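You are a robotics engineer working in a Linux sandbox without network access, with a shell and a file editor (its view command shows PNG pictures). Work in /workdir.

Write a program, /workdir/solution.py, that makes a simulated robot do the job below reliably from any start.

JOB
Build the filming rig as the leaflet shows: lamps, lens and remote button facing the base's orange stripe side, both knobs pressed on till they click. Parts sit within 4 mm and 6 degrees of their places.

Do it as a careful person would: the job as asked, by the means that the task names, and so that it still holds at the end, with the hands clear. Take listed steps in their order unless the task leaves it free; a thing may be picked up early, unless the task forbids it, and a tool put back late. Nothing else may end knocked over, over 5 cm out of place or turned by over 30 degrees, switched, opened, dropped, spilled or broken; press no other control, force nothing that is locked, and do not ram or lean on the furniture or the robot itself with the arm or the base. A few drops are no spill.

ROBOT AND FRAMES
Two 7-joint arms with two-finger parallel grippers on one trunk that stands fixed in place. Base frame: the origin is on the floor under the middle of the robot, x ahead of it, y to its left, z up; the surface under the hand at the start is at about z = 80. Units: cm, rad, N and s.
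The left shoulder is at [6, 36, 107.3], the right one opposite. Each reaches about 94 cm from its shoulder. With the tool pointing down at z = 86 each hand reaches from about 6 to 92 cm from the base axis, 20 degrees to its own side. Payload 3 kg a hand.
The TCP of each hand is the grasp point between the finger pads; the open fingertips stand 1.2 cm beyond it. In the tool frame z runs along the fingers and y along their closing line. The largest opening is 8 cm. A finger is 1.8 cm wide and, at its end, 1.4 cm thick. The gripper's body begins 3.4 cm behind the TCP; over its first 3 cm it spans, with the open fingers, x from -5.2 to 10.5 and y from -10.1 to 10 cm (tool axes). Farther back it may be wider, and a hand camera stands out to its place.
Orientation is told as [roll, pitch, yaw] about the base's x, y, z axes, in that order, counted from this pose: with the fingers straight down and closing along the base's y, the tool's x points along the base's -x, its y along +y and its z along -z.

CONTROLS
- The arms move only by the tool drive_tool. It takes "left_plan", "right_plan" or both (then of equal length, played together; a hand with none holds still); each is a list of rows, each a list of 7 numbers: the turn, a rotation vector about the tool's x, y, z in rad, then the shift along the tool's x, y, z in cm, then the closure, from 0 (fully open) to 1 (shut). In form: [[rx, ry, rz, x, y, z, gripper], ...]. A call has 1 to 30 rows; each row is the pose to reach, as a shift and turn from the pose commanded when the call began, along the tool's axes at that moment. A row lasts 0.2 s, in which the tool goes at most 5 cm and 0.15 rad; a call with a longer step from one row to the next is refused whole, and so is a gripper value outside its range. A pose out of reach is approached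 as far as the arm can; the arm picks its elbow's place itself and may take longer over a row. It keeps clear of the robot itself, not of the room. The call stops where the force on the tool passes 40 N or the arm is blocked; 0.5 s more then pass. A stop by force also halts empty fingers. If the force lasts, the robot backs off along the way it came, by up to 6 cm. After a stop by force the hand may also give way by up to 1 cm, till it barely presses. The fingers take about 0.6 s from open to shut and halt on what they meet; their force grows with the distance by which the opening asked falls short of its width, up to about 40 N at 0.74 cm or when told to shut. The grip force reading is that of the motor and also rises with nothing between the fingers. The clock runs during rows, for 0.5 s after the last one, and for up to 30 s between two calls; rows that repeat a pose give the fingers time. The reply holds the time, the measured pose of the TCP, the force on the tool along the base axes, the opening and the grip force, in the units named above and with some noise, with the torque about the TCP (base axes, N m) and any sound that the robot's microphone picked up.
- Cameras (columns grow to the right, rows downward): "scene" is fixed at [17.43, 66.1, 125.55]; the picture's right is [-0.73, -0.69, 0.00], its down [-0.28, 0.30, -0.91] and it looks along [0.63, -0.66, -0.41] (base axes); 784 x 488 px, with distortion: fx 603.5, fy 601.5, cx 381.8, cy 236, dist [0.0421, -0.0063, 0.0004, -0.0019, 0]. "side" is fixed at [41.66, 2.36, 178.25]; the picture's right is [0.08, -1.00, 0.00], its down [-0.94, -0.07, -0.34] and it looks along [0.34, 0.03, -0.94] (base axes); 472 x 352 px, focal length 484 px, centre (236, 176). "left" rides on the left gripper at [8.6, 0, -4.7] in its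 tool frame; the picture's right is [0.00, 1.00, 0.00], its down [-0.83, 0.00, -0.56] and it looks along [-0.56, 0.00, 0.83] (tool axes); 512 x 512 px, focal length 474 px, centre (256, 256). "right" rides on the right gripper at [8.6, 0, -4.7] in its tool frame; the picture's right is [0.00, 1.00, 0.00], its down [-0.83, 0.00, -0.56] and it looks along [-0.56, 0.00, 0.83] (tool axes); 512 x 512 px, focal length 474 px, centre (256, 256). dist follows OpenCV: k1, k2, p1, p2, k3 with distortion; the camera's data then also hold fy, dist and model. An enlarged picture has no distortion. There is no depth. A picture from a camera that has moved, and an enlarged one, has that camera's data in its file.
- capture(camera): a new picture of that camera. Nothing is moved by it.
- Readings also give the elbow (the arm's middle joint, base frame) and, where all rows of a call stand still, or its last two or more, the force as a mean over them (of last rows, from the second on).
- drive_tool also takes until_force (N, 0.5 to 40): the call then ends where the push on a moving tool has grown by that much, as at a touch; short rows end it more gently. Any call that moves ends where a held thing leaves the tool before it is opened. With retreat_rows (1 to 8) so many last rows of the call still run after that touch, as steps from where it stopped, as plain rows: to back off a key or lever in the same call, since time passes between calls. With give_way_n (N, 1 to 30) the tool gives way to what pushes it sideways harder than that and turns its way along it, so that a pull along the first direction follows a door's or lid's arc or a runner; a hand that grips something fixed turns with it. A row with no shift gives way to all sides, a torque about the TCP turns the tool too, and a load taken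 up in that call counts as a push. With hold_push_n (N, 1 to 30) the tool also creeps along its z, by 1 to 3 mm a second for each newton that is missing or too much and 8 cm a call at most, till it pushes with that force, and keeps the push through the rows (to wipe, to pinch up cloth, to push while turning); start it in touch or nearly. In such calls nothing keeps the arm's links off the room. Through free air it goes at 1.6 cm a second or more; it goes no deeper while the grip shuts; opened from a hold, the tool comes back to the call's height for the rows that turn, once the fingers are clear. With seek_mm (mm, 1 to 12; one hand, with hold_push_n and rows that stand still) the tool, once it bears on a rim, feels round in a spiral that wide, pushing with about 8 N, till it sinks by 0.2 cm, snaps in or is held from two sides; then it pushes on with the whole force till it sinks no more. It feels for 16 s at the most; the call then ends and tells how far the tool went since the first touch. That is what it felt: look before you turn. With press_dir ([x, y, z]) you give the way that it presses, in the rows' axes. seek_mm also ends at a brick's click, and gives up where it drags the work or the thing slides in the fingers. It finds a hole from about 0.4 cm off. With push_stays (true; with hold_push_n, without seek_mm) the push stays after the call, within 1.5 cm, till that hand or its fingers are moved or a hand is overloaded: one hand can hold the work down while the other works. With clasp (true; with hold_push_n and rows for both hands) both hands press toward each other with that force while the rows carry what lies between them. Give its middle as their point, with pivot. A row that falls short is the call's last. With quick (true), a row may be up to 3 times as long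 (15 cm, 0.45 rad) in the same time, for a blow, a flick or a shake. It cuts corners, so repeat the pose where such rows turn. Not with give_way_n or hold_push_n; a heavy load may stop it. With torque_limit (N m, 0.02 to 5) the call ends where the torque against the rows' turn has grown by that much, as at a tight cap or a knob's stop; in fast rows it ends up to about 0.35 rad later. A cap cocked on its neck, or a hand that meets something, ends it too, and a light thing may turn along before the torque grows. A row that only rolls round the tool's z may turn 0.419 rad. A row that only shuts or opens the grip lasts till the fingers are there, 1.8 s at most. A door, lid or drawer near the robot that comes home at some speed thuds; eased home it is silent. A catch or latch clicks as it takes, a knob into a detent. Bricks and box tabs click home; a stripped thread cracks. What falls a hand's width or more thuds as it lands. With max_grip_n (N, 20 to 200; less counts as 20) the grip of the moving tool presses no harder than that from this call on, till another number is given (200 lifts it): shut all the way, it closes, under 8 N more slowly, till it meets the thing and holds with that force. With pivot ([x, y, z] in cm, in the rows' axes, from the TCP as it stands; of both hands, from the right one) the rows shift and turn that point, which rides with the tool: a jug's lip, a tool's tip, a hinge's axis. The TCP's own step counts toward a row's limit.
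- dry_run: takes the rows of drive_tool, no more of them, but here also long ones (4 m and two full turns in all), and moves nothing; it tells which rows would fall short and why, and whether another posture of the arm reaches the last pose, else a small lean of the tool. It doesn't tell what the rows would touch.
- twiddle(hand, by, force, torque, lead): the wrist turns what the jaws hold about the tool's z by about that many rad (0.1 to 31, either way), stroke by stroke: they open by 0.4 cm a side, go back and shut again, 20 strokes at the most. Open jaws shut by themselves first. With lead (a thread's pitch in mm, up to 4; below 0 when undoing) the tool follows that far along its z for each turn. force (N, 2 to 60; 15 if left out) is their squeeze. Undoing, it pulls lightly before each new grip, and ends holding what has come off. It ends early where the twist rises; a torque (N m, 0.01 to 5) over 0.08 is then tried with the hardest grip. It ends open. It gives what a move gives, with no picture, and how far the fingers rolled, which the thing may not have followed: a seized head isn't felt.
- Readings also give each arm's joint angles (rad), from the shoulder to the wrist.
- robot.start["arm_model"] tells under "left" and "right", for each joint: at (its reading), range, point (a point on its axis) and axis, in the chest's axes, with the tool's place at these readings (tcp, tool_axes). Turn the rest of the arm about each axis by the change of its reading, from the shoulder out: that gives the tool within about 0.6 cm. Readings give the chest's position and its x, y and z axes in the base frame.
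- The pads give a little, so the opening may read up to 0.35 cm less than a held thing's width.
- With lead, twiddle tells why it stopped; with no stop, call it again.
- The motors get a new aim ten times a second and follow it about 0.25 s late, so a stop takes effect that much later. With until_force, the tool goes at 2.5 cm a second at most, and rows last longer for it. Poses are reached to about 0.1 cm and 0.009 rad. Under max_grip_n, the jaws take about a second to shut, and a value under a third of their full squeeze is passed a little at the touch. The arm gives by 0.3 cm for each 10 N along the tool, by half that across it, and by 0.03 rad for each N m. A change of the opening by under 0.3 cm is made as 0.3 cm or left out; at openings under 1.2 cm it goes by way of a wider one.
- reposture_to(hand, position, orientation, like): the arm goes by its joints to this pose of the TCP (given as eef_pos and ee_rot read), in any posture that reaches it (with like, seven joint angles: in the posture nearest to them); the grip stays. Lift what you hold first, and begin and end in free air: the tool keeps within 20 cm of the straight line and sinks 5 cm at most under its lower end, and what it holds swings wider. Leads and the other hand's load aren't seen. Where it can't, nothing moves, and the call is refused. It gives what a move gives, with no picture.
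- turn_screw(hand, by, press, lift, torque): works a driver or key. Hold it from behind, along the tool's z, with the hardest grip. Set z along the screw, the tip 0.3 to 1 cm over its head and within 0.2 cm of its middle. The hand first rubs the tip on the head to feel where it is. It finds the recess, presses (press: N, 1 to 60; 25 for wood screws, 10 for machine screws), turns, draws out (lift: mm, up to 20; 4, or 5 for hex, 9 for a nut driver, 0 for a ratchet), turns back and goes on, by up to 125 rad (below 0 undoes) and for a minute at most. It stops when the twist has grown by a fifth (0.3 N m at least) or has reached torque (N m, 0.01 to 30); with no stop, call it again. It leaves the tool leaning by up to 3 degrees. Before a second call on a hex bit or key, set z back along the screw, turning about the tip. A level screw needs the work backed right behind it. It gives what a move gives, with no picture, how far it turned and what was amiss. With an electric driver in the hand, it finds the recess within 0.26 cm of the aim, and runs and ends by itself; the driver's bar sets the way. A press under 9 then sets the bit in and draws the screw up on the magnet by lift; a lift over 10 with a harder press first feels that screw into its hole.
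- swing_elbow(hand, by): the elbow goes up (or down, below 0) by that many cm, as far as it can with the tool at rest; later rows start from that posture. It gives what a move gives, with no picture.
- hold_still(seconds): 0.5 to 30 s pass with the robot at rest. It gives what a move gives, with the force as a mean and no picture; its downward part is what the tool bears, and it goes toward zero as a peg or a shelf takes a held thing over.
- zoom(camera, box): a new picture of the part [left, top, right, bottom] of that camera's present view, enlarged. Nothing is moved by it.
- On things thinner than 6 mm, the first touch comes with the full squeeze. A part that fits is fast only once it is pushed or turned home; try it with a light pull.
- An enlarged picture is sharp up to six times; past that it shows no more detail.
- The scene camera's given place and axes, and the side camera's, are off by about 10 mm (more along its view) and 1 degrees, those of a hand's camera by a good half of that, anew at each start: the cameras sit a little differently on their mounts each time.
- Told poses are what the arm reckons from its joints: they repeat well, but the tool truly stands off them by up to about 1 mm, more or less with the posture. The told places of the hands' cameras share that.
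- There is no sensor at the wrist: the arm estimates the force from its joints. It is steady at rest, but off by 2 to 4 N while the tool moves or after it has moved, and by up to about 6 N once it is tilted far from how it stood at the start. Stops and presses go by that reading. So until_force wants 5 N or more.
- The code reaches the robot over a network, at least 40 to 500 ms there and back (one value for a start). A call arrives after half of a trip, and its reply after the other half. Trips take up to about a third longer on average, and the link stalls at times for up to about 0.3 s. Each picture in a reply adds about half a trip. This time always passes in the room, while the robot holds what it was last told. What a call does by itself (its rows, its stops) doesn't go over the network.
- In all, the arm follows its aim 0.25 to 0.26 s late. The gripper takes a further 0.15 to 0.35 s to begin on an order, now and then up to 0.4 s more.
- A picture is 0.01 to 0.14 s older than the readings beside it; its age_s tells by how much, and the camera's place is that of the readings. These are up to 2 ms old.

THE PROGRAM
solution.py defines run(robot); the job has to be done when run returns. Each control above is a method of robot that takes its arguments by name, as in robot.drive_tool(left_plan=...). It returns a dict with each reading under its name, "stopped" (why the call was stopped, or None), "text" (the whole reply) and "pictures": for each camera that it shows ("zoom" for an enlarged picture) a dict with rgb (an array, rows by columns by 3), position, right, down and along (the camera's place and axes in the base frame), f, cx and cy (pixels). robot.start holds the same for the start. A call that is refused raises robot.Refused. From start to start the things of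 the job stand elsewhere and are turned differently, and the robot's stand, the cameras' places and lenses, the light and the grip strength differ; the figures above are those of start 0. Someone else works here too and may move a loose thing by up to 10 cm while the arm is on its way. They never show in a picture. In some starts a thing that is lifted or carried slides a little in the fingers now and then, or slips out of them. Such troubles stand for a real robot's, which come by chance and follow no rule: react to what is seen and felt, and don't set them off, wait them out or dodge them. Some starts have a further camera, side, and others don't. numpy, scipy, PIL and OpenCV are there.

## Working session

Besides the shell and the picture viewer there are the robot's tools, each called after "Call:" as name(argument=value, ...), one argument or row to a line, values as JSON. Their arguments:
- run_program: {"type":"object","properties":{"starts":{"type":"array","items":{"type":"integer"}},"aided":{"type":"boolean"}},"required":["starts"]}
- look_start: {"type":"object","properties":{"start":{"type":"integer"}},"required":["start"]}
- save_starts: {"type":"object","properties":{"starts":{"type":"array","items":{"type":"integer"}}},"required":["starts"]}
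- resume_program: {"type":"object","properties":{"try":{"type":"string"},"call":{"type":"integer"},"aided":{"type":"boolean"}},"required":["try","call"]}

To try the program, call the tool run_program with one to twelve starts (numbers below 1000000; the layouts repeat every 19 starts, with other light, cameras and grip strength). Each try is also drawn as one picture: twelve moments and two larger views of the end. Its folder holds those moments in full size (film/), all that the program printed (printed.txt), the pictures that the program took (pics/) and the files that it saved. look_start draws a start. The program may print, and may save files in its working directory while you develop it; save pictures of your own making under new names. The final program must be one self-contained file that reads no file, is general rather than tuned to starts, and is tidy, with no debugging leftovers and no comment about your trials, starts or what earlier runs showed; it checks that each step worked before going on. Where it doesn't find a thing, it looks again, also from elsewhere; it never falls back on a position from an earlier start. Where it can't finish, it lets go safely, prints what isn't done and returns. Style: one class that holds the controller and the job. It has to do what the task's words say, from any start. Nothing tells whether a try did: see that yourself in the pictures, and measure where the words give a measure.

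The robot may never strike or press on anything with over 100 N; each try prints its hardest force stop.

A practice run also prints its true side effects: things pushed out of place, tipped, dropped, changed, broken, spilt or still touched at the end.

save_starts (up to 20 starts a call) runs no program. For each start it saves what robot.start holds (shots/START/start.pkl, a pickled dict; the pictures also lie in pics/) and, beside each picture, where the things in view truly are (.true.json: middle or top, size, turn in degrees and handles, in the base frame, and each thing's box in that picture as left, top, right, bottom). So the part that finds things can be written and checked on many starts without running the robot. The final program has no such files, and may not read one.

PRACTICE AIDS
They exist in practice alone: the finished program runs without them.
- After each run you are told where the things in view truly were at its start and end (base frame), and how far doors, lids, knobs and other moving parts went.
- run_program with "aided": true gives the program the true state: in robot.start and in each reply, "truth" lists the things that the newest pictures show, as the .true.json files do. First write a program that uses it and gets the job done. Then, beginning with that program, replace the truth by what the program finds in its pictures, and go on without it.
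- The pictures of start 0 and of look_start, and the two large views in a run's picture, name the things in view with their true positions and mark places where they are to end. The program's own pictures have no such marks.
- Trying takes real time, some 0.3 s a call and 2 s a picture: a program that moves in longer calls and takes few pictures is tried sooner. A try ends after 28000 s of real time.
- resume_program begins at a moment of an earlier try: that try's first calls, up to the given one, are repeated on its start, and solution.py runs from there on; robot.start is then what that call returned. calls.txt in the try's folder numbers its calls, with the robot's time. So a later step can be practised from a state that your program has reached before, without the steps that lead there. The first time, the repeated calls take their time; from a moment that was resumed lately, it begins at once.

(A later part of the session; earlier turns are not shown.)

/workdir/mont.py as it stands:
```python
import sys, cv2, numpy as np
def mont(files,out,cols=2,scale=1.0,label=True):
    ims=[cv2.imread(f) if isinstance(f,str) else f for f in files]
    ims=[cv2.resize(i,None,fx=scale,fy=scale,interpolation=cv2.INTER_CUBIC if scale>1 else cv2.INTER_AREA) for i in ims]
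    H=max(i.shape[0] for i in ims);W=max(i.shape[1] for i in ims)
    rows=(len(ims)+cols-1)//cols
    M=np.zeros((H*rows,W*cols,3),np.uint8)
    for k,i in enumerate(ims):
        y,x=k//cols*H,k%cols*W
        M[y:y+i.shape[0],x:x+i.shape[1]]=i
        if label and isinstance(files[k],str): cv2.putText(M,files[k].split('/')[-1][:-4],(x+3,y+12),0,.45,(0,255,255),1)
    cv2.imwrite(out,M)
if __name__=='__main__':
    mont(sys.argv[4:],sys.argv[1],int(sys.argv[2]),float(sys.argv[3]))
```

View /tmp/m178.png

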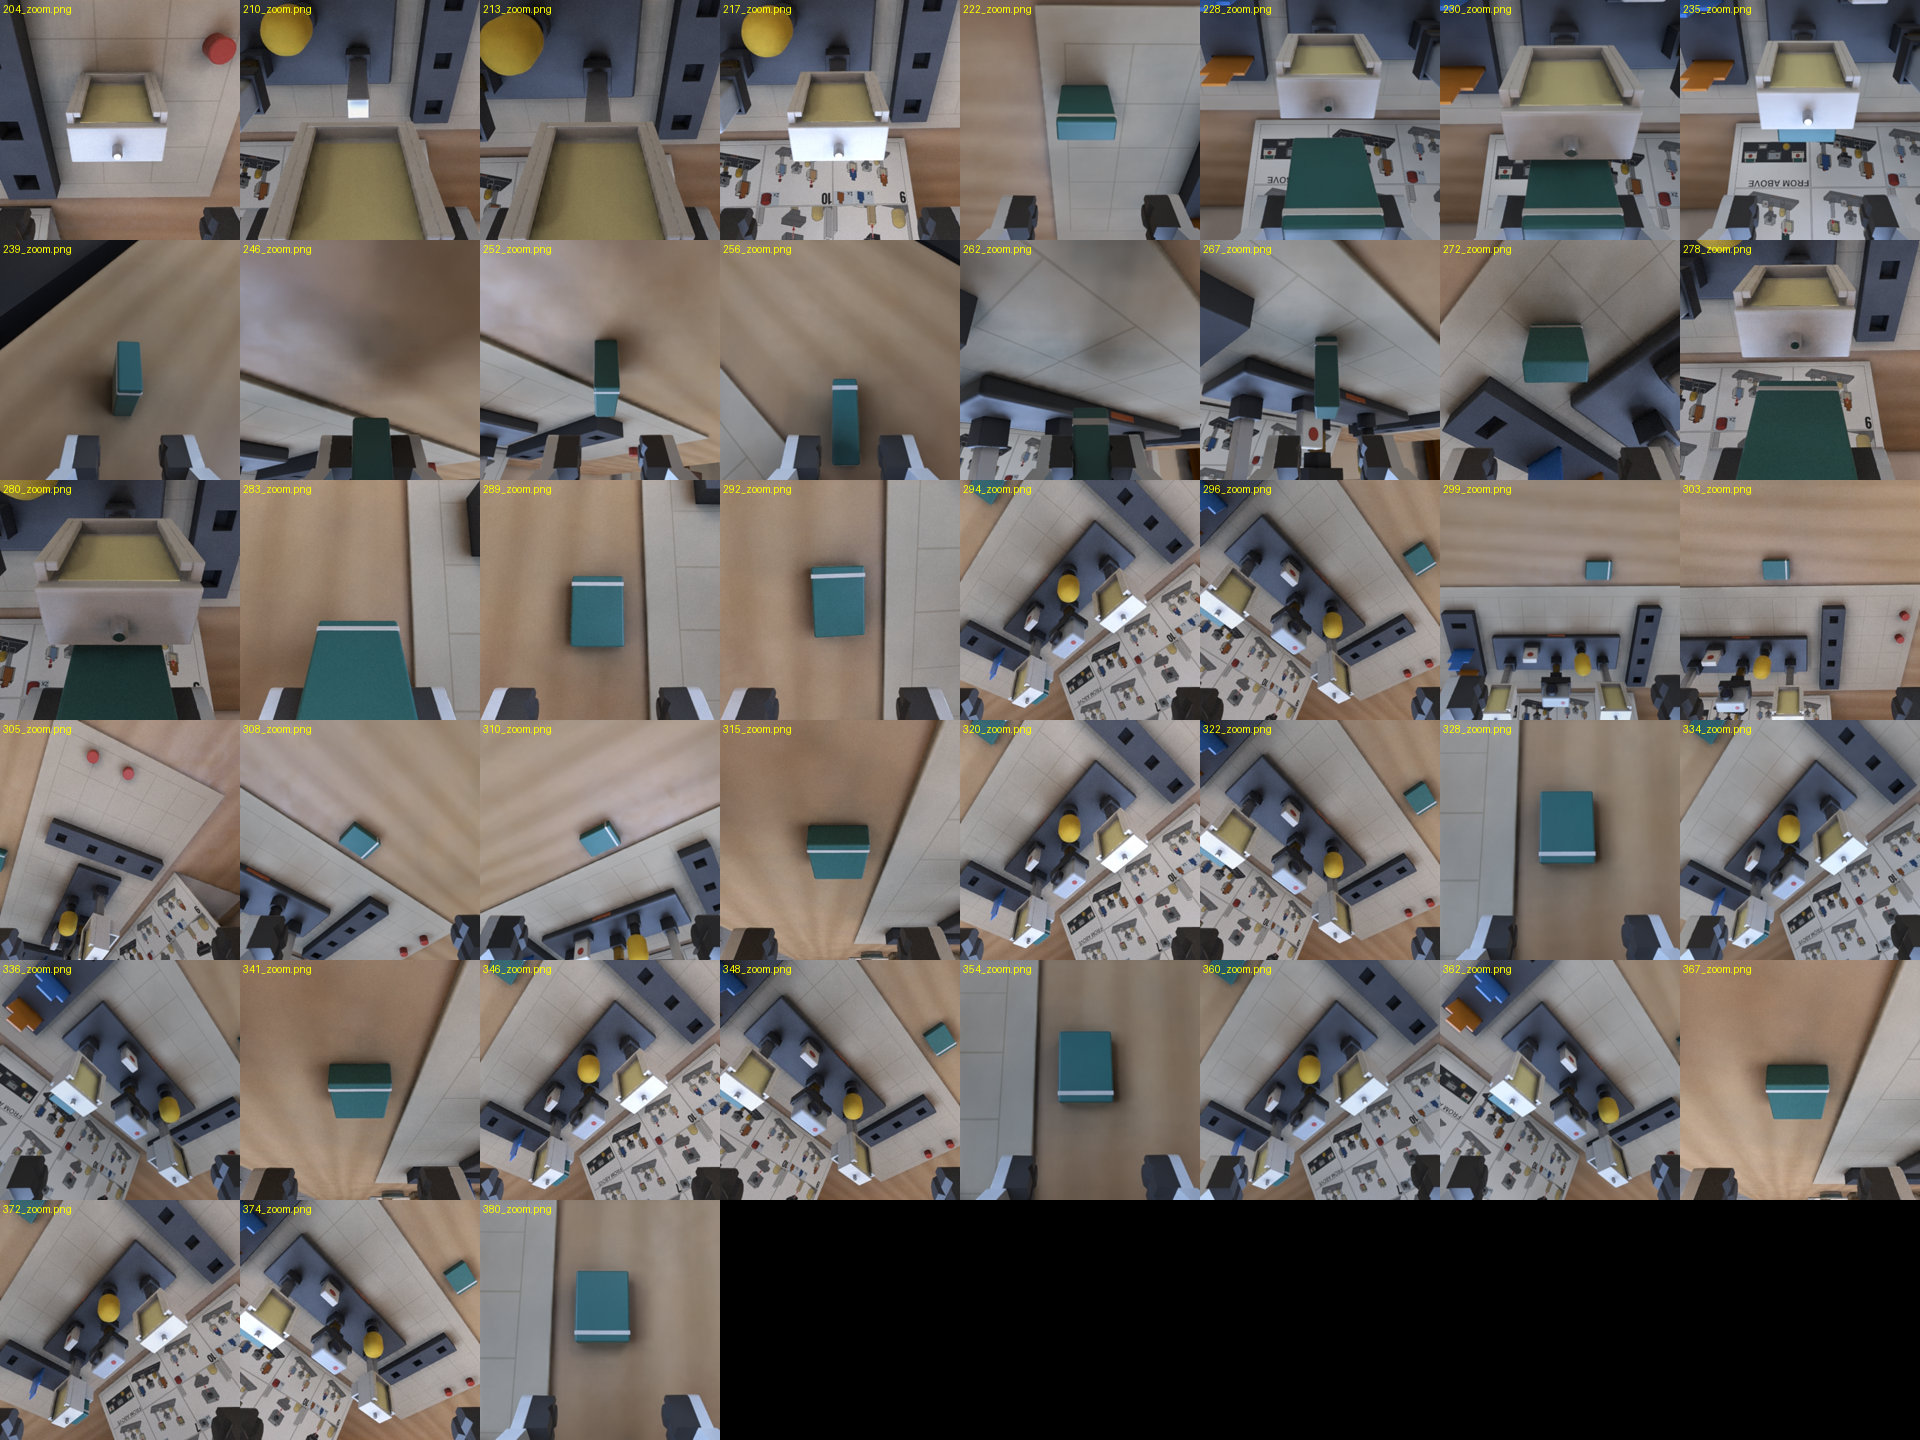

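```bash
cd /workdir && cat src/c_vision.py | sed -n 1,520p
```

```text
# ---------------------------------------------------------------- vision

RANDOM = np.random.default_rng(0)
OUTLOOKS = unit(RANDOM.standard_normal((300, 3)))
RESTS = turn(np.pi / 2 * np.array([0 * X, X, -X, Y, -Y, 2 * X]))
UPRIGHT, FLAT, ASKEW = RESTS[:1], RESTS[[0, 0, *range(6)]], frame(Rotation.random(500, 0).as_matrix())
ANY_LIE = [(0, FLAT), (1.8, FLAT), (0, ASKEW), (1.5, ASKEW)]
DRIFT = doubt(0.04, 0.002)


def edge_maps(gx, gy, grain):
    """A gradient with its strength, and the distance (in quarter pixels) to its ridges in each of eight directions."""
    size = np.hypot(gx, gy)
    dx, dy = (np.take_along_axis(g, size.argmax(2)[..., None], 2)[..., 0] for g in (gx, gy))
    ridges = cv2.Canny(*(np.int16(100 * g) for g in (dx, dy)), 300 * grain + 70, 450 * grain + 100, L2gradient=True)
    heading = np.arctan2(dx, -dy) * 8 / np.pi
    distance = [cv2.distanceTransform(np.uint8((ridges == 0) | (np.abs((heading - k + 4) % 8 - 4) > 1.1)),
                                      cv2.DIST_L2, 3) for k in range(8)]
    return dict(gx=gx, gy=gy, grain=grain, strength=size.max(2), distance=np.uint8(np.clip(distance, 0, 63) * 4))


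def picture_from(data):
    """Prepares a picture: its edges, without fine ruled lines and soft shading, and its likeness to each colour."""
    soft = cv2.GaussianBlur(data['rgb'].astype(np.float32), (0, 0), 0.8)
    unruled = np.sqrt(np.minimum(cv2.morphologyEx(soft, cv2.MORPH_CLOSE, np.ones((5, 5))), 1.13 * soft) + 20)
    slope = np.array([cv2.Sobel(unruled, cv2.CV_32F, *order, scale=2.75) for order in ((1, 0), (0, 1))])
    shading = np.array([cv2.GaussianBlur(g, (0, 0), 4) for g in slope])
    gx, gy = slope * np.clip(1 - (slope * shading).sum(0) / ((slope ** 2).sum(0) + 1e-6), 0, 1)
    red, green, blue = np.log(soft + 8).transpose(2, 0, 1)
    hue = np.array([red - green, blue - green, np.log(soft.max(2) / 100 + 0.08)])
    leeway = np.float32([0.05, 0.07, 0.2])[:, None, None]
    colours = [255 / (1 + (((hue - np.clip(hue, bounds[::2], bounds[1::2])) / leeway) ** 2).sum(0))
               for bounds in np.float32(COLOUR_RANGES)[..., None, None]]
    framed = np.pad(np.ones(np.subtract(red.shape, 8), bool), 4)
    return Record(**edge_maps(gx, gy, float(np.median(np.hypot(gx, gy).max(2)))), colours=np.uint8(colours),
                  brightness=np.uint8(soft.max(2)), framed=framed, free=framed, fingers=[], f=data['f'],
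                  lens=np.array([[data['f'], 0, data['cx'] - 0.5], [0, data['f'], data['cy'] - 0.5], Z]))


def project(picture, points):
    """Pixels and depths of points in the robot's frame."""
    rays = apply(inverse(picture.camera), points) @ picture.lens.T
    depth = np.maximum(rays[:, 2], 0.1)
    return rays[:, :2] / depth[:, None], depth


def cell(picture, column, row):
    """The index of a pixel in the flattened picture; what lies outside lands on the border, out of the frame."""
    height, width = picture.free.shape
    return np.int32(np.clip(row + 0.5, 0, height - 1)) * width + np.int32(np.clip(column + 0.5, 0, width - 1))


def shown(picture, points, others=()):
    """Which points does the picture show, given the other things that may stand in between?"""
    clear = picture.framed.take(cell(picture, *project(picture, points)[0].T))
    eye, target = picture.camera[:3, 3], points.mean(0) if len(points) else 0 * X
    for other in (*picture.fingers, *others):
        local = inverse(other.pose)
        aside = norm(np.cross(apply(other.pose, other.form.middle) - eye, unit(target - eye)))
        if clear.any() and aside < norm(other.form.half) + norm(points - target).max():
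            clear[clear] = ~hidden(apply(local, points[clear]), apply(local, eye), other.form.solids).any(1)
    return clear


def steps_across(picture, points, tangents, reach):
    """Looks across edge samples, within reach, for the strongest steps in brightness or colour.

    Gives how each sample's offset grows as it is moved, the pixels to a cm, and the steps' offsets and strengths.
    """
    pixels, depth = project(picture, points)
    along = unit(project(picture, points + 0.01 * tangents)[0] - pixels)
    normal, scale = along[:, ::-1] * [1, -1], picture.f / depth
    span = int(np.clip(reach * np.median(scale), 3, 40)) + 1
    grid = pixels[:, None] + np.arange(-span, span + 1)[:, None] * normal[:, None]
    grids = [np.float32(grid + k * along[:, None]) for k in (-1.5, 0, 1.5)]
    gx, gy = (sum(cv2.remap(g, at, None, cv2.INTER_LINEAR) for at in grids) / 3 for g in (picture.gx, picture.gy))
    nx, ny = normal.T[:, :, None, None]
    step, aslant = norm(gx * nx + gy * ny), norm(gx * ny - gy * nx)
    before, middle, after = step[:, :-2], step[:, 1:-1], step[:, 2:]
    peak = np.maximum(middle - 2 * aslant[:, 1:-1] - 1.5 * picture.grain, 0) * (middle > before) * (middle >= after)
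    offset = np.arange(1 - span, span) + 0.5 * (before - after) / np.minimum(before - 2 * middle + after, -1e-6)
    best = np.argsort(-peak, 1)[:, :5]
    peak, offset = np.take_along_axis(peak, best, 1), np.take_along_axis(offset, best, 1)
    push = np.c_[normal, dot(normal, picture.lens[:2, 2] - pixels) / picture.f] @ picture.camera[:3, :3].T
    return push, scale, np.where(peak > 0, offset, 0) / scale[:, None], peak / (peak + 2)


def fit(picture, form, pose, belief, others=(), reaches=(0.15, 0.08, 0.05)):
    """Draws a pose onto the picture's edges, held by the belief's pose and covariance. None if too little shows.

    A seventh unknown lets the form swell a little, so that its apparent size isn't trusted beyond its known size.
    """
    stiffness = np.diag(np.r_[np.zeros(6), (norm(form.half) / 0.02) ** 2])
    stiffness[:6, :6] = inverse(belief.cov)
    for reach in reaches:
        rows = edges_seen(form, apply(inverse(pose), picture.camera[:3, 3]))
        whole, rows = rows[:, 6].sum(), rows[shown(picture, apply(pose, rows[:, :3]), others)]
        if len(rows) < 10:
            return None
        arm, tangents, outward = np.array([rows[:, :3], rows[:, 3:6], rows[:, :3] - form.middle]) @ pose[:3, :3].T
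        push, scale, offsets, strengths = steps_across(picture, arm + pose[:3, 3], tangents, 1.5 * reach)
        slopes = np.c_[push, np.cross(arm, push), dot(outward, push)]
        strain, change = np.r_[difference(pose, belief.pose), 0], np.zeros(7)
        for tightness in (1, 0.85, 0.7, 0.6, 0.5):
            width = np.maximum(reach * tightness, 1.4 / scale)[:, None]
            votes = strengths / (1 + (2 * (offsets - (slopes @ change)[:, None]) / width) ** 2) ** 2
            best = np.arange(len(rows)), votes.argmax(1)
            weights = votes[best] * rows[:, 6] / (0.03 ** 2 + (0.7 / scale) ** 2)
            information = slopes.T @ (slopes * weights[:, None]) + stiffness
            change = np.linalg.solve(information, slopes.T @ (weights * offsets[best]) - stiffness @ strain)
        pose = nudge(pose, change)
    misses = (offsets - (slopes @ change)[:, None]) / np.maximum(0.06, 1.3 / scale)[:, None]
    edge = np.average((np.minimum(2 * strengths, 1) / (1 + misses ** 4)).max(1), weights=rows[:, 6])
    quality, strain = edge * colour_match(picture, form, pose, others), difference(pose, belief.pose)
    surprise, seen = strain @ stiffness[:6, :6] @ strain, rows[:, 6].sum()
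    return Record(form=form, pose=pose, cov=inverse(information)[:6, :6], share=seen / whole, quality=quality,
                  surprise=surprise, evidence=seen * (quality - 0.3) - 0.3 * surprise)


def colour_match(picture, form, pose, others):
    """How well the faces in view have their colours, from 0.1 to 1; small marks weigh more than their area.

    Glare is excused in part, and so is a paler sheen on a thing that shows its main colour elsewhere.
    """
    skin = skin_seen(form, apply(inverse(pose), picture.camera[:3, 3]))
    skin = skin[shown(picture, apply(pose, skin[:, :3]), others)]
    colours, cells = np.int32(skin[:, 3]), cell(picture, *project(picture, apply(pose, skin[:, :3]))[0].T)
    weights = skin[:, 4] / (np.bincount(colours, skin[:, 4])[colours] + 3) ** 0.3
    match = picture.colours.take(colours * picture.free.size + cells) / 255
    brightness = picture.brightness.take(cells)
    sheen = min(1.5 * (match @ weights) / (weights.sum() + 0.4), 0.55) * (colours == form.colour) * (form.colour < PALE)
    excuse = np.where(brightness > 215, 0.7, sheen * (brightness > 125))
    return 0.1 + 0.9 * (np.maximum(match, excuse) @ weights + 0.2) / (weights.sum() + 0.4)


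def aspects(form):
    """For each outlook: 40 edge points, the same a little along their edges, and 20 skin points; and their colours."""
    def thinned(rows, count):
        total = np.cumsum(rows[:, -1]) / rows[:, -1].sum()
        return rows[np.searchsorted(total, (np.arange(count) + 0.5) / count)]

    if form.aspects is None:
        eyes = form.middle + 30 * OUTLOOKS
        edges = np.array([thinned(edges_seen(form, eye), 40) for eye in eyes])
        skin = np.array([thinned(skin_seen(form, eye), 20) for eye in eyes])
        points = np.concatenate([edges[..., :3], edges[..., :3] + 0.05 * edges[..., 3:6], skin[..., :3]], 1)
        form.aspects = np.float32(np.insert(points, 3, 1, 2).transpose(0, 2, 1).copy()), np.int32(skin[..., 3])
    return form.aspects


def likeness(picture, form, poses, slack):
    """A quick score, from 0 to 1, of how well each pose matches the picture to within slack (cm)."""
    if len(poses) > 1000:
        return np.concatenate([likeness(picture, form, half, slack) for half in np.array_split(poses, 2)])
    points, colours = aspects(form)
    relative = inverse(picture.camera) @ poses
    outlook = (np.float32(inverse(relative)[:, :3, 3] - form.middle) @ np.float32(OUTLOOKS.T)).argmax(1)
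    column, row, depth = (np.float32(picture.lens @ relative[:, :3]) @ points[outlook]).transpose(1, 0, 2)
    depth = np.maximum(depth, 1)
    column, row = column / depth, row / depth
    cells = cell(picture, column, row)
    free = picture.free.take(cells)
    heading = np.int32(np.arctan2(row[:, 40:80] - row[:, :40], column[:, 40:80] - column[:, :40]) * 8 / np.pi + 8.5) & 7
    leeway = 4 + 4 * slack * picture.f / depth[:, :40]
    miss = picture.distance.take(heading * picture.free.size + cells[:, :40]) / leeway
    colour = picture.colours.take(colours[outlook] * picture.free.size + cells[:, 80:]) / np.float32(255)
    return (np.where(free[:, :40], 1 / (1 + miss * miss), 0.35).mean(1)
            * (0.2 + 0.8 * np.where(free[:, 80:], colour, 0.5).mean(1)))


def distinct(form, poses, scores, count, gap):
    """The best poses, none within gap of a better one."""
    marks, scores, chosen = apply(poses, form.middle + np.diag(form.half)), np.array(scores), []
    while len(chosen) < count and scores.max() > 0:
        chosen.append(scores.argmax())
        scores[norm(marks - marks[chosen[-1]]).max(1) < gap] = 0
    return poses[chosen]


def home_in(pictures, form, poses, step, count):
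    """Climbs from the likeliest poses by random nudges of covariance step. Returns the distinct tops, best first."""
    poses = distinct(form, poses, sum(likeness(p, form, poses, 0.25) for p in pictures), count, 0.4)
    for size, slack in ((1, 0.2), (0.7, 0.14), (0.45, 0.1), (0.25, 0.05)):
        changes = size * RANDOM.standard_normal((len(poses), 70, 6)) @ np.linalg.cholesky(step).T
        changes[:, 0] = 0
        trials = nudge(poses[:, None], changes)
        scores = sum(likeness(p, form, trials.reshape(-1, 4, 4), slack) for p in pictures).reshape(len(poses), -1)
        poses = trials[np.arange(len(poses)), scores.argmax(1)]
    return distinct(form, poses, scores.max(1), count, 0.15)


def observe(picture, form, belief, others=()):
    """The best fit of a form near where it is believed to be, or None if too little of that place shows."""
    first = fit(picture, form, belief.pose, belief, others, (0.3, 0.15, 0.08, 0.05))
    if first is None:
        return None
    poses = nudge(belief.pose, 1.3 * RANDOM.standard_normal((1500, 6)) @ np.linalg.cholesky(belief.cov).T)
    fits = [fit(picture, form, pose, belief, others) for pose in home_in([picture], form, poses, belief.cov / 6, 8)[:3]]
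    return max([first] + [found for found in fits if found and found.surprise < 20], key=lambda found: found.evidence)


def better(best, found):
    """The found fit where it is clearly better than the best so far, else that one."""
    if not found or found.share < 0.15 or found.evidence < best.evidence:
        return best
    margin = 0.14 - 0.4 * np.clip(found.share - best.share, 0, 0.3)
    return found if found.quality > max(best.quality + margin, 0.5) else best


def inside(thing, points):
    return within(thing.form.solids, apply(inverse(thing.pose), points))


def resting(form, picture, pixels, floor, rests):
    """Poses of the form in one of the rests on the floor (z), randomly turned, with its middle on these pixels."""
    count = len(pixels)
    rays = np.c_[pixels, np.ones(count)] @ (picture.camera[:3, :3] @ inverse(picture.lens)).T
    rest = rests[RANDOM.integers(len(rests), size=count)]
    drop = floor + np.abs(rest[:, 2, :3]) @ form.half - picture.camera[2, 3]
    middles = picture.camera[:3, 3] + rays * (drop / np.minimum(rays[:, 2], -0.2))[:, None]
    return shift(middles) @ turn(np.outer(RANDOM.uniform(0, 2 * np.pi, count), Z)) @ rest @ shift(-form.middle)


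def silhouette(picture, pose, solids):
    """Which pixels do these boxes cover?"""
    mask = np.zeros(picture.free.shape, np.uint8)
    for solid in solids:
        pixels, depth = project(picture, apply(pose, solid[:3] + solid[3:] * CORNERS))
        if depth.min() > 1:
            cv2.fillConvexPoly(mask, cv2.convexHull(np.int32(pixels + 0.5)), 1)
    return mask > 0


def unexplained(picture, others):
    """The picture with its colours faded where it shows a part that is already known."""
    known = np.zeros_like(picture.free)
    for other in others:
        if other.form.half.max() < 8:
            known |= silhouette(picture, other.pose, other.form.solids)
    return Record(**{**vars(picture), 'colours': np.where(known, picture.colours // 3, picture.colours)})


def backdrop(picture, parts):
    """Where a picture was taken from, and how strong its edges are apart from these parts."""
    covered = np.any([silhouette(picture, part.pose, part.form.solids + np.r_[0 * X, [0.3] * 3]) for part in parts], 0)
    strength = cv2.dilate(np.maximum(picture.strength - 2 * picture.grain, 0) * ~covered, np.ones((5, 5)))
    return Record(strength=strength, camera=picture.camera, lens=picture.lens, hand=picture.hand, tool=picture.tool,
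                  opening=picture.opening)


def changes(picture, old, floor):
    """The picture with those edges faded that an older backdrop, taken from the same place, has too."""
    now, then = (p.lens @ (inverse(p.camera) @ shift(floor * Z))[:3, [0, 1, 3]] for p in (picture, old))
    before = cv2.warpPerspective(old.strength, now @ inverse(then), old.strength.shape[::-1])
    fresh = np.clip(1 - 1.3 * before / (picture.strength + 1e-6), 0, 1)[..., None]
    return Record(**{**vars(picture), **edge_maps(picture.gx * fresh, picture.gy * fresh, picture.grain)})


def leads(picture, form, floor, rests, allowed):
    """The few spots where a picture is most like the form, among those with its colour and near a bold edge."""
    reach = int(2.5 * np.median(form.half) * picture.f / (picture.camera[2, 3] - floor)) + 10
    likely = cv2.dilate(np.uint8(cv2.blur(picture.colours[form.colour], (5, 5)) > 127), np.ones((9, 9)))
    bold = cv2.dilate(np.uint8(picture.strength > 9), np.ones((reach, reach)))
    pixels = np.argwhere(likely * bold * picture.free)[:, ::-1]
    pixels = pixels[RANDOM.integers(max(len(pixels), 1), size=min(16000, 8 * len(pixels)))]
    poses = resting(form, picture, pixels, floor, rests)
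    middles = poses[:, :3] @ np.r_[form.middle, 1]
    poses, middles = poses[allowed(middles)], middles[allowed(middles)]
    scores, seeds = likeness(picture, form, poses, 0.3), []
    while len(seeds) < 16 and scores.max(initial=0) > 0.2:
        seeds.append(scores.argmax())
        scores *= np.where(norm(middles - middles[seeds[-1]]) < 2, 0.85, 1)
        scores[seeds] = 0
    if not seeds:
        return []
    poses = home_in([picture], form, poses[seeds], stride(form), 16)
    return [Record(middle=apply(pose, form.middle), score=score, picture=picture)
            for pose, score in zip(poses, likeness(picture, form, poses, 0.1))]


def stride(form):
    return doubt((0.3, 0.3, 0.2), (0.05, 0.05, 0.35 / norm(form.half[:2])), -form.middle)


def confirm(pictures, form, pose, others):
    """Refines a guess through all pictures, and sums up how well those that ought to show it bear it out."""
    place = Record(form=form, pose=pose, cov=doubt(0.25, 0.06, -form.middle), evidence=0, quality=0)
    shares = 0.2
    for picture in pictures:
        found = fit(picture, form, place.pose, place, others, (0.25, 0.12, 0.06))
        if found and found.share > 0.2:
            place.evidence += found.evidence
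            place.quality += (found.quality - place.quality) * found.share / (shares + found.share)
            shares += found.share
            if found.quality > 0.35:
                place.pose, place.cov = found.pose, found.cov + DRIFT
    return place


def turned(form, angle):
    """Turns either way about each axis of the form's main solid; half turns may leave it looking much the same."""
    axes = np.r_[np.eye(3), -np.eye(3)][:3 if angle == np.pi else 6]
    return shift(form.solids[0, :3]) @ turn(angle * axes) @ shift(-form.solids[0, :3])


def best_of(pictures, form, poses, others, angle):
    """The best of these poses, or of the turns of that one by this angle."""
    def best(guesses):
        return max((confirm(pictures, form, pose, others) for pose in guesses), key=lambda place: place.evidence)

    pose = best(poses).pose
    return best([pose, *pose @ turned(form, angle)])


def search(pictures, form, floor, others, rests, allowed=lambda middles: middles[:, 0] > 0):
    """Places where the pictures may show the form, best first, leaving aside the other things."""
    pictures = [unexplained(picture, others) for picture in pictures]
    spots = sorted((spot for p in pictures for spot in leads(p, form, floor, rests, allowed)), key=lambda s: -s.score)
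    tried, places = [], []
    for spot in spots:
        if len(places) < 6 and spot.score > 0.65 * spots[0].score and all(norm(spot.middle - t) > 1.2 for t in tried):
            pixel, depth = project(spot.picture, spot.middle[None])
            pixels = pixel + RANDOM.standard_normal((4000, 2)) * max(0.6, form.half.max() / 8) * spot.picture.f / depth
            views = [p for p in pictures if p.free.take(cell(p, *project(p, spot.middle[None])[0].T))]
            poses = resting(form, spot.picture, pixels, floor, rests)
            poses = home_in(views or [spot.picture], form, poses, stride(form), 16)
            places.append(best_of(pictures, form, poses[:2], others, np.pi))
            tried += [spot.middle, apply(places[-1].pose, form.middle)]
    places.sort(key=lambda place: -place.evidence)
    if places and rests is not UPRIGHT:
        places[0] = best_of(pictures, form, [places[0].pose], others, 0.17)
    return places
```

```bash
cd /workdir && grep -n "'mat'\|'battery'\|'knob'" -A3 src/b_shapes.py | head -50; cat dev/harness.py; cat dev/replan.py; ls dev
```

```text
150:    'mat': shape(block(13.75, 39.45, (-0.5, 0), PALE)),
151-    'narrow rack': shape(block(11.5, 2.4, (0, 2), SLATE)),
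152-    'wide rack': shape(block(9.5, 3.4, (0, 2), SLATE)),
153-    'microphone': shape(
--
174:    'battery': shape(block(0.8, 1.9, (0, 5.2), TEAL, 0.16), block(0.81, 1.91, (4.4, 4.8), PALE, 0)),
175-    'orange filter': shape(block(0.15, 2.34, (0, 5.6), ORANGE), block(0.15, 1.2, (5.5, 7.8), ORANGE)),
176-    'blue filter': shape(block(0.15, 2.34, (0, 5.6), BLUE), block(0.15, 1.2, (5.5, 7.8), BLUE)),
177:    'knob': shape(
178-        lathe([(0.9, 0), (0.9, 1.4), (0.8, 1.5)], RED), spot(LIGHT, 1.5 * Z, Z), disc(0.37, SHADE, (0, 0, 0), -Z)),
179-}
180-


# ================================================================ DEV HARNESS
import pickle as _pk, time as _tm, traceback as _tb
np.set_printoptions(precision=3, suppress=True, linewidth=200)
_DROPS = DROPSPEC; _ARMED = [None, 0]; _TODO = []; _RNG = [None]; _STEP = [None]
_LOG = []; _F = [None]; _B = [None]; _N = [0]
def _w(*a):
    b = _B[0]
    if _F[0]: print(f"[{b.reading.get('time_s', 0):6.1f} c{_N[0]}]", *a, file=_F[0], flush=True)
def _snapthing(t): return dict(kind=t.kind, pose=t.pose.copy(), cov=t.cov, lost=t.lost, strayed=t.strayed, step=t.step and t.step.name)
def _state(b):
    return dict(things=[_snapthing(t) for t in b.things], floor=b.floor, mat=b.mat and b.mat.pose,
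                hands=[{k: (list(v) if k == 'failures' else v if k != 'load' else v and [t is v for t in b.things].index(True)) for k, v in vars(h).items()} for h in b.hands], working=b.working and b.working.name)
class _Spy:
    def __init__(s, r): s._r = r; s.start = r.start; s.Refused = r.Refused
    def __getattr__(s, n):
        f = getattr(s._r, n)
        def g(**k):
            _N[0] += 1
            if not _B[0].__dict__.get('working') or _B[0].working.load is None: _ARMED[0] = None
            cut = n == 'drive_tool' and _ARMED[0] is not None and 'until_force' not in k
            if cut:
                key = next(a for a in k if a.endswith('_plan')); rows = k[key]
                if _ARMED[0] >= len(rows) and _ARMED[1] == 0: _ARMED[0] -= len(rows); _ARMED[1] = 1; cut = False
                else:
                    i = min(_ARMED[0], len(rows) - 1); rows = (rows + rows[-1:] * 4)[:i + 4]; _ARMED[0] = None
                    k = {**k, key: [r_[:6] + [max(0, 1 - (_B[0].working.span + 1.5) / 8) if j >= i else r_[6]] for j, r_ in enumerate(rows)]}
                    _w('DROP', _B[0].working.load.kind, 'row', i)
            try:
                r = f(**k)
                if cut: r['stopped'] = 'the held thing left the tool'
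            except Exception as e: _w('REFUSED', n, str(e)[:300]); raise
            if n == 'zoom':
                d = dict(r['pictures']['zoom']); d['jpg'] = cv2.imencode('.png', d.pop('rgb'))[1]
                _LOG.append(dict(data=d, cam=k['camera'], call=_N[0], state=_state(_B[0]), width=_B[0].reading[k['camera'] + '_grip_width'], fits=[], truth=r.get('truth')))
                _w('picture', len(_LOG) - 1)
            elif n == 'dry_run':
                if 'every row is in reach' not in r['text']: _w('dry', r['text'][:260].replace('\n', ' '))
            else:
                h = k.get('hand') or ('left' if 'left_plan' in k else 'right')
                o = {a: b for a, b in k.items() if not a.endswith('_plan') and a != 'press_dir'}
                extra = [l for l in r['text'].split('\n') if any(w in l for w in ('sound', 'heard', 'click', 'thud', 'first touch', 'short'))]
                _w(n[:5], h[0], len(k.get(h + '_plan', [])), o or '', r[h + '_eef_pos'], 'F', r[h + '_contact_force'], 'w', r[h + '_grip_width'], 'j', np.round(r[h + '_joint angles'], 1).tolist(), (r['stopped'] or '')[:50], *extra)
            return r
        return g
def _wrap(name, after=None):
    f = getattr(RigBuilder, name)
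    def g(self, *a, **k):
        t0 = _tm.process_time()
        try: r = f(self, *a, **k)
        except Exception as e:
            _w('EXC in', name, repr(e)); raise
        if after: after(self, r, _tm.process_time() - t0, *a)
        return r
    setattr(RigBuilder, name, g)
_obs = observe
def observe(picture, form, belief, others=()):
    r = _obs(picture, form, belief, others)
    kind = next((k for k, v in SHAPES.items() if v is form), 'fingers')
    if _B[0] and _B[0].mat is not None:
        d = r and difference(r.pose, belief.pose)
        _w('  obs', kind, r and f'q{r.quality:.2f} s{r.share:.2f} d{d[:3].round(2)} {np.degrees(d[3:]).round(1)} sd{np.sqrt(np.diag(r.cov))[:3].round(2)}')
        if _LOG: _LOG[-1]['fits'].append(dict(kind=kind, prior=belief.pose, cov=belief.cov, pose=r and r.pose, q=r and r.quality))
    return r
def _deg(p): return np.degrees(difference(p, np.eye(4))[3:]).round(1)
def _after_survey(b, r, t):
    _w('survey cpu', round(t), 'floor', round(b.floor, 3), 'mat', b.mat.pose[:3, 3], 'eyes', *[difference(h.eye, h.mount) for h in b.hands])
    for t in b.things: _w('  ', t.kind, 'LOST' if t.lost else (apply(t.pose, t.form.middle).round(2), _deg(t.pose)))
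def _after_plan(b, m, t, step):
    _STEP[0] = step.name
    o = [(np.degrees(bearing(m.hand, p)[0][:2]).round(), round(np.degrees(bearing(m.hand, p)[1])), round(float(spare_reach(m.hand, p)), 1)) for p in (m.part.pose @ m.alike @ m.grasp, m.place @ m.grasp)]
    _w('PLAN', step.name, m.hand.name, f'cost {m.cost:.1f} w{m.width}', '' if m.joint is step else 'STATION ' + (m.joint.name if m.joint else str(m.place[:3, 3].round())), m.grasp[:3, 3], *o[0], '->', *o[1], f'cpu {t:.1f}')
def _after_step(b, r, t, step):
    if step.name in b.rig:
        seat = b.rig[step.parent].pose @ step.seat
        d = difference(nearest_alike(step.kind, b.rig[step.name].pose, seat), seat)
        _w('DONE', step.name, d[:3].round(2), np.degrees(d[3:]).round(1), 'abs', apply(b.rig[step.name].pose, SHAPES[step.kind].middle).round(2), _deg(b.rig[step.name].pose))
def _after_find(b, r, t, part):
    _w('FOUND', part.kind, apply(part.pose, part.form.middle).round(2), _deg(part.pose), 'cpu', round(t), _true(part))
def _after_inspect(b, r, t):
    _w('INSPECTED open', [s.name for s in b.open_steps()][:3], 'lost', [t.kind for t in b.things if t.lost])
_NAMES = {'base': 'rig base', 'lamp': 'lamp head', 'battery': 'battery pack'}
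def _true(t):
    tr = _LOG and _LOG[-1]['truth']
    if not tr: return ''
    tr = tr['things'] if isinstance(tr, dict) else tr
    m = apply(t.pose, t.form.middle); c = [x for x in tr if _NAMES.get(t.kind, t.kind) in x['name']]
    if not c: return 'no truth'
    x = min(c, key=lambda x: norm(m - x['centre'])); e = m - x['centre']
    return f"err {e.round(2)} tilt {x['tilt']}/{np.degrees(np.arccos(np.clip(t.pose[2, 2], -1, 1))):.0f}" + (' BIG' if norm(e) > .45 else '')
def _after_track(b, r, t, picture, thing, *d):
    if b.mat is not None and _true(thing): _w('  trk', thing.kind, r, _true(thing))
_wrap('track', _after_track)
def _after_clasp(b, r, t, *a):
    if r and _STEP[0] in _TODO:
        _TODO.remove(_STEP[0]); _ARMED[:] = [int(_RNG[0].integers(1, 10)), 0]
_wrap('clasp', _after_clasp)
_wrap('survey', _after_survey); _wrap('plan', _after_plan); _wrap('advance', _after_step); _wrap('find_again', _after_find); _wrap('inspect', _after_inspect)
def _after_pick(b, r, t, kind, pictures, least, *a):
    if b.backdrops: _w('  pick', kind, len(pictures), least, f'cpu {t:.0f}')
_wrap('pick_out', _after_pick)
def _after_accept(b, r, t, part, place, least):
    if b.backdrops: _w('  accept' if r else '  reject', part.kind, f'q{place.quality:.2f} e{place.evidence:.0f}', apply(place.pose, part.form.middle).round(1), _true(part) if r else '')
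_wrap('accept', _after_accept)
for _n in ('drag', 'find_in_seat', 'take', 'insert', 'stand', 'press_knob', 'recover', 'set_down'): _wrap(_n, (lambda n: lambda b, r, t, *a: _w('<', n, r if isinstance(r, (bool, np.bool_)) else ''))(_n))
_init = RigBuilder.__init__
def _newinit(self, robot):
    _B[0] = self; _init(self, _Spy(robot))
    _RNG[0] = np.random.default_rng(int(robot.start['pictures']['left']['rgb'].sum()))
    if isinstance(_DROPS, int): _TODO[:] = [STEPS[i].name for i in _RNG[0].permutation(16)[:_DROPS]]
    else: _TODO[:] = _DROPS
    if _TODO: _w('to drop', _TODO)
RigBuilder.__init__ = _newinit
_RESUME = RESUMESPEC
def _restore(b, robot):
    L = _pk.load(open(f'/workdir/runs/{_RESUME[0]}/log.pkl', 'rb')); e = next(x for x in L['log'] if x['call'] == _RESUME[1]); st = e['state']
    def things(st): return [Record(kind=t['kind'], form=SHAPES[t['kind']], pose=t['pose'], cov=t['cov'], lost=t['lost'], strayed=t.get('strayed', False), step=next((s for s in STEPS if s.name == t['step']), None)) for t in st['things']]
    b.robot = _Spy(robot); b.things = things(st); b.floor = st['floor']; b.clicks = 0; b.mirages = []
    b.rig = {t.step.name: t for t in b.things if t.step}; b.rig['base'] = b.things[0]; b.racks = [t for t in b.things if t.kind.endswith('rack')]
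    b.hands = [Record(**{'failures': [], **h}) for h in st['hands']]
    for h in b.hands: h.load = None if h.load is None else b.things[h.load]
    b.working = next(h for h in b.hands if h.name == st['working']); b.mat = Record(form=SHAPES['mat'], pose=st['mat']); b.room = [b.mat, *surroundings(b.mat.pose)]
    b.reading = robot.hold_still(seconds=0.5); _N[0] = _RESUME[1] + 1
    b.robot.start = {'left_joint angles': [-0.012, -0.119, -0.005, 2.063, 0.0, 1.197, -0.017], 'right_joint angles': [0.171, -0.044, 0.082, 1.998, 0.003, 1.187, 0.251]}
    b.backdrops = []; _LOG[:] = L['log'][:13]
    for x in L['log'][:12]:
        d = dict(x['data']); d['rgb'] = cv2.imdecode(d['jpg'], 1); p = picture_from(d); p.hand = next(h for h in b.hands if h.name == x['cam']); p.opening = x['width']
        p.tool = b.camera_pose(d) @ inverse(p.hand.mount); b.backdrops.append(backdrop(b.located(p), [t for t in things(L['log'][12]['state']) if t.kind in PARTS and not t.lost]))
    b.survey = lambda: None
    _RNG[0] = np.random.default_rng(1); _TODO[:] = _DROPS or []
if _RESUME:
    def _newinit(self, robot): _B[0] = self; self.reading = {}; _restore(self, robot)
    RigBuilder.__init__ = _newinit
_run = run
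def run(robot):
    _F[0] = open('trace.txt', 'w')
    try: _run(robot)
    except Exception:
        _w(_tb.format_exc()); print('FAILED', _tb.format_exc()[-400:])
    finally:
        b = _B[0]
        _pk.dump(dict(log=_LOG, end=_state(b)), open('log.pkl', 'wb'))
        print('time', b.reading['time_s'], 'done', len(b.rig) - 1)
"""replan.py RUN CALL STEP: plans on offline from the state of the first picture after that call"""
import sys; sys.path.insert(0,'/workdir/dev')
from simplan import *
L=load(sys.argv[1])
for call in sys.argv[2].split(','):
    e=next(x for x in L['log'] if x['call']>int(call)); b=builder(e['state']); st=next(s for s in STEPS if s.name==sys.argv[3])
    print(call,[(apply(p.pose,p.form.middle).round(1),p.pose[:3,2].round(2)) for p in b.things if p.kind==st.kind and not p.step])
    for _ in range(4):
        t0=time.process_time()
        moves=b.moves_for([p for p in b.things if p.kind==st.kind and not p.step],st)
        if not moves: print('NONE'); break
        m=moves[0]; p=m.part
        o=[(np.degrees(bearing(m.hand,t)[0][:2]).round(),round(np.degrees(bearing(m.hand,t)[1])),round(float(spare_reach(m.hand,t)),1), round(float(clearance(t[None],hand_form(m.width,m.width+1.2),b.known(p)+b.room)[0]),2)) for t in (p.pose@m.alike@m.grasp,m.place@m.grasp)]
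        print(f'   {st.name:14s}',m.hand.name[0],f'{m.cost:4.1f} w{m.width}','' if m.joint is st else 'STATION '+(m.joint.name if m.joint else str(m.place[:3,3].round())+str(m.place[2,2].round(2))),m.grasp[:3,3].round(2),*o[0],'->',*o[1],f'cpu {time.process_time()-t0:.1f}')
        p.pose=m.place
        if m.joint is st: break
        if not m.joint:
            mid=apply(p.pose,p.form.middle); p.pose=levelled(p,np.r_[mid[:2],b.support(mid)])
__pycache__
ba.py
base_a.txt
base_b.txt
core.py
dropgen.py
drops0.pkl
drops1.pkl
droptest.py
edgeq.py
elbow.py
elbowfit.py
exp_wind.py
finds.py
fit1.py
fit2.py
fit3.py
harness.py
he3.pkl
he6.pkl
kin.py
lean.py
lib.py
lm.py
models.py
off.py
quick.py
replan.py
simplan.py
src_v1
stats.pkl
sv.py
t1.py
t2.py
t3.py
t4.py
t5.py
t6.py
t7.py
tri.py
vt.py
```

```bash
cd /workdir && cat dev/sv.py; cat dev/simplan.py; cat dev/lib.py | head -60; nproc; ls runs | tr '\n' ' '
```

```text
import sys,pickle,cv2
sys.path.insert(0,'/workdir')
from mont import mont
L=pickle.load(open(f'/workdir/runs/{sys.argv[1]}/log.pkl','rb'))
idx=eval('list(%s)'%sys.argv[5])
ims=[]
for i in idx:
    im=L[i]['rgb'][...,::-1].copy();cv2.putText(im,str(i),(3,16),0,.6,(0,255,255),2);ims.append(im)
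mont(ims,sys.argv[2],int(sys.argv[3]),float(sys.argv[4]))
"""plans the whole job offline for a layout, from nominal places"""
import sys; sys.path.insert(0,'/workdir/dev')
from off import *
import json
ST=load('008_start3')['end']
NAMES={'rig base':'base','lamp head':'lamp','battery pack':'battery','camera cradle':'cradle','pocket camera':'camera','stick microphone':'microphone','microphone windshield':'windshield','shutter remote':'remote','lamp knob':'knob'}
def nominal(base):
    b=builder(ST); B=shift([*base,80.5]); b.things=[]; b.rig={}; b.floor=80.5
    def add(k,p): b.things.append(Record(kind=k,form=SHAPES[k],pose=B@shift(p),cov=doubt(.05,.005),lost=False,step=None)); return b.things[-1]
    b.rig['base']=add('base',(0,0,0)); b.racks=[add('narrow rack',(-1,20.5,0)),add('wide rack',(-2,-21.5,0))]
    for k,p in [('long post',(-10,20.5,.4)),('long post',(2,20.5,.4)),('short post',(-4,20.5,.4)),('microphone',(8,20.5,.4)),('lamp',(-10,29,0)),('lamp',(0,29,0)),('cradle',(9.5,31,0)),('knob',(-10,36,0)),('knob',(-4,36,0)),('battery',(-10.5,-30,0)),('battery',(-10.5,-36,0)),('camera',(-2,-33,0)),('windshield',(6.5,-33,0)),('remote',(-8.5,-21.5,.4)),('blue filter',(-2,-21.5,.4)),('orange filter',(4.5,-21.5,.4))]: add(k,p)
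    b.mat=Record(form=SHAPES['mat'],pose=B@shift([-.8,0,0]),lost=False); b.room=[b.mat,*surroundings(b.mat.pose)]
    return b
import time
def go(b,steps=STEPS):
    for st in steps:
        for _ in range(4):
            t0=time.process_time()
            moves=b.moves_for([p for p in b.things if p.kind==st.kind and not p.step],st)
            if not moves: print('  ',st.name,'NONE'); p=[p for p in b.things if p.kind==st.kind and not p.step][0]; p.pose=b.rig[st.parent].pose@st.seat; break
            m=moves[0]; p=m.part
            o=[(np.degrees(bearing(m.hand,t)[0][:2]).round(),round(np.degrees(bearing(m.hand,t)[1])),round(float(spare_reach(m.hand,t)),1), round(float(clearance(t[None],hand_form(m.width,m.width+1.2),b.known(p)+b.room)[0]),2)) for t in (p.pose@m.alike@m.grasp,m.place@m.grasp)]
            print(f'   {st.name:14s}',m.hand.name[0],f'{m.cost:4.1f} w{m.width}','' if m.joint is st else 'STATION '+(m.joint.name if m.joint else str(m.place[:3,3].round())),m.grasp[:3,3].round(2),*o[0],'->',*o[1],f'cpu {time.process_time()-t0:.1f}')
            p.pose=m.place
            if m.joint is st: break
        p.step=st; b.rig[st.name]=p; p.pose=b.rig[st.parent].pose@st.seat
if __name__=='__main__':
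    for a in sys.argv[1:]:
        print(a); go(nominal([float(x) for x in a.split(',')]))
import numpy as np, pickle, cv2
from scipy.spatial.transform import Rotation as Rot
R0=np.diag([-1.,1,-1])
def T(R=np.eye(3),p=(0,0,0)):
    M=np.eye(4);M[:3,:3]=R;M[:3,3]=p;return M
def rpy(r,p,y): return Rot.from_euler('xyz',[r,p,y],degrees=True).as_matrix()@R0
def inv(M): return T(M[:3,:3].T,-M[:3,:3].T@M[:3,3])
CAM=T(np.array([[0,1,0],[-.8264,0,-.563],[-.563,0,.8264]]).T,[8.6,0,-4.7])
class Bot:
    def __init__(s,robot):
        s.r=robot;s.last=robot.start;s.grip={'left':0.,'right':0.};s.log=[]
    def pose(s,h):
        return T(Rot.from_euler('xyz',s.last[h+'_ee_rot']).as_matrix()@R0,s.last[h+'_eef_pos'])
    def rows(s,h,way,speed=4.5,turn=.14,grip=None):
        A=s.pose(h);Ai=inv(A);out=[];P=A
        g=s.grip[h] if grip is None else grip
        for B in way:
            rv=Rot.from_matrix(P[:3,:3].T@B[:3,:3]).as_rotvec()
            n=max(1,int(np.ceil(max(np.linalg.norm(B[:3,3]-P[:3,3])/speed,np.linalg.norm(rv)/turn))))
            for k in range(1,n+1):
                M=Ai@T(P[:3,:3]@Rot.from_rotvec(rv*k/n).as_matrix(),P[:3,3]+(B[:3,3]-P[:3,3])*k/n)
                out.append([*Rot.from_matrix(M[:3,:3]).as_rotvec(),*M[:3,3],g])
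            P=B
        return [[float(v) for v in r] for r in out]
    def move(s,h,*way,speed=4.5,grip=None,verbose=False,**kw):
        if grip is not None: s.grip[h]=grip
        for B in way:
            while True:
                rows=s.rows(h,[B],speed)
                s.last=s.r.drive_tool(**{h+'_plan':rows[:30]},**kw)
                if s.last['stopped'] or len(rows)<=30: break
            e=inv(B)@s.pose(h)
            print(h,'at',s.last[h+'_eef_pos'],'err',e[:3,3].round(2),Rot.from_matrix(e[:3,:3]).as_rotvec().round(3),'F',s.last[h+'_contact_force'],'w',s.last[h+'_grip_width'],s.last['stopped'],s.last.get('sound',''))
            if verbose: print(s.last['text'])
        return s.last
    def jaws(s,h,width,**kw):
        s.grip[h]=float(np.clip(1-width/8,0,1))
        s.last=s.r.drive_tool(**{h+'_plan':[[0,0,0,0,0,0,s.grip[h]]]},**kw)
        print(h,'jaws',width,s.last[h+'_grip_width'],s.last[h+'_gripper_force'],s.last['stopped'])
    def shot(s,cam,box=None,tag=''):
        r=s.r.capture(camera=cam) if box is None else s.r.zoom(camera=cam,box=[float(b) for b in box])
        p=dict(list(r['pictures'].values())[0]);p['cam']=cam;p['tag']=tag
        if 'left_eef_pos' in r: s.last=r
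        p['tool']={h:s.pose(h) for h in('left','right')};p['width']={h:s.last[h+'_grip_width'] for h in('left','right')}
        p['q']={h:s.last[h+'_joint angles'] for h in('left','right')}
        p['truth']=r.get('truth')
        s.log.append(p);return p
    def zoom_at(s,h,pt,half,tag=''):
        C=s.pose(h)@CAM;v=inv(C)@np.r_[pt,1];u=256+474*v[:2]/v[2];r=min(474*half/v[2],255)
        u=np.clip(u,r,512-r)
        return s.shot(h,[u[0]-r,u[1]-r,u[0]+r,u[1]+r],tag)
    def save(s): pickle.dump(s.log,open('log.pkl','wb'))
def view(pt,R,dist):
    """tool pose with orientation R whose camera looks at pt from dist"""
    C=R@CAM[:3,:3];c=np.array(pt)-C[:,2]*dist
    return T(R,c-R@CAM[:3,3])
2
002_start0 003_start3 004_start3 005_start3 006_start0 006_start116 006_start26 006_start37 006_start44 006_start74 006_start88 006_start99 007_start3 008_start14 008_start3 009_start13 009_start14 009_start3 010_start13 010_start14 010_start18 010_start3 011_start13 011_start14 011_start18 011_start3 012_start18 012_start3 013_start14 013_start15 013_start18 013_start3 014_start0 014_start13 014_start14 014_start18 014_start2 014_start3 014_start4 014_start6 015_start6 016_start0 016_start2 016_start3 016_start4 017_start0 017_start16 017_start18 017_start2 017_start3 017_start6 018_start1 018_start14 018_start17 018_start4 018_start5 018_start8 019_start5 020_start10 020_start13 020_start14 020_start17 020_start4 020_start7 021_start42 021_start45 021_start46 021_start48 021_start51 021_start52 021_start53 021_start55 022_start45 023_start135 023_start142 023_start144 023_start145 023_start148 023_start151 024_start152 024_start153 024_start156 024_start163 024_start167 024_start169 025_start13 025_start17 025_start3 026_start16 026_start3 026_start7 027_start174 027_start176 027_start177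 027_start178 027_start179 027_start181 
```

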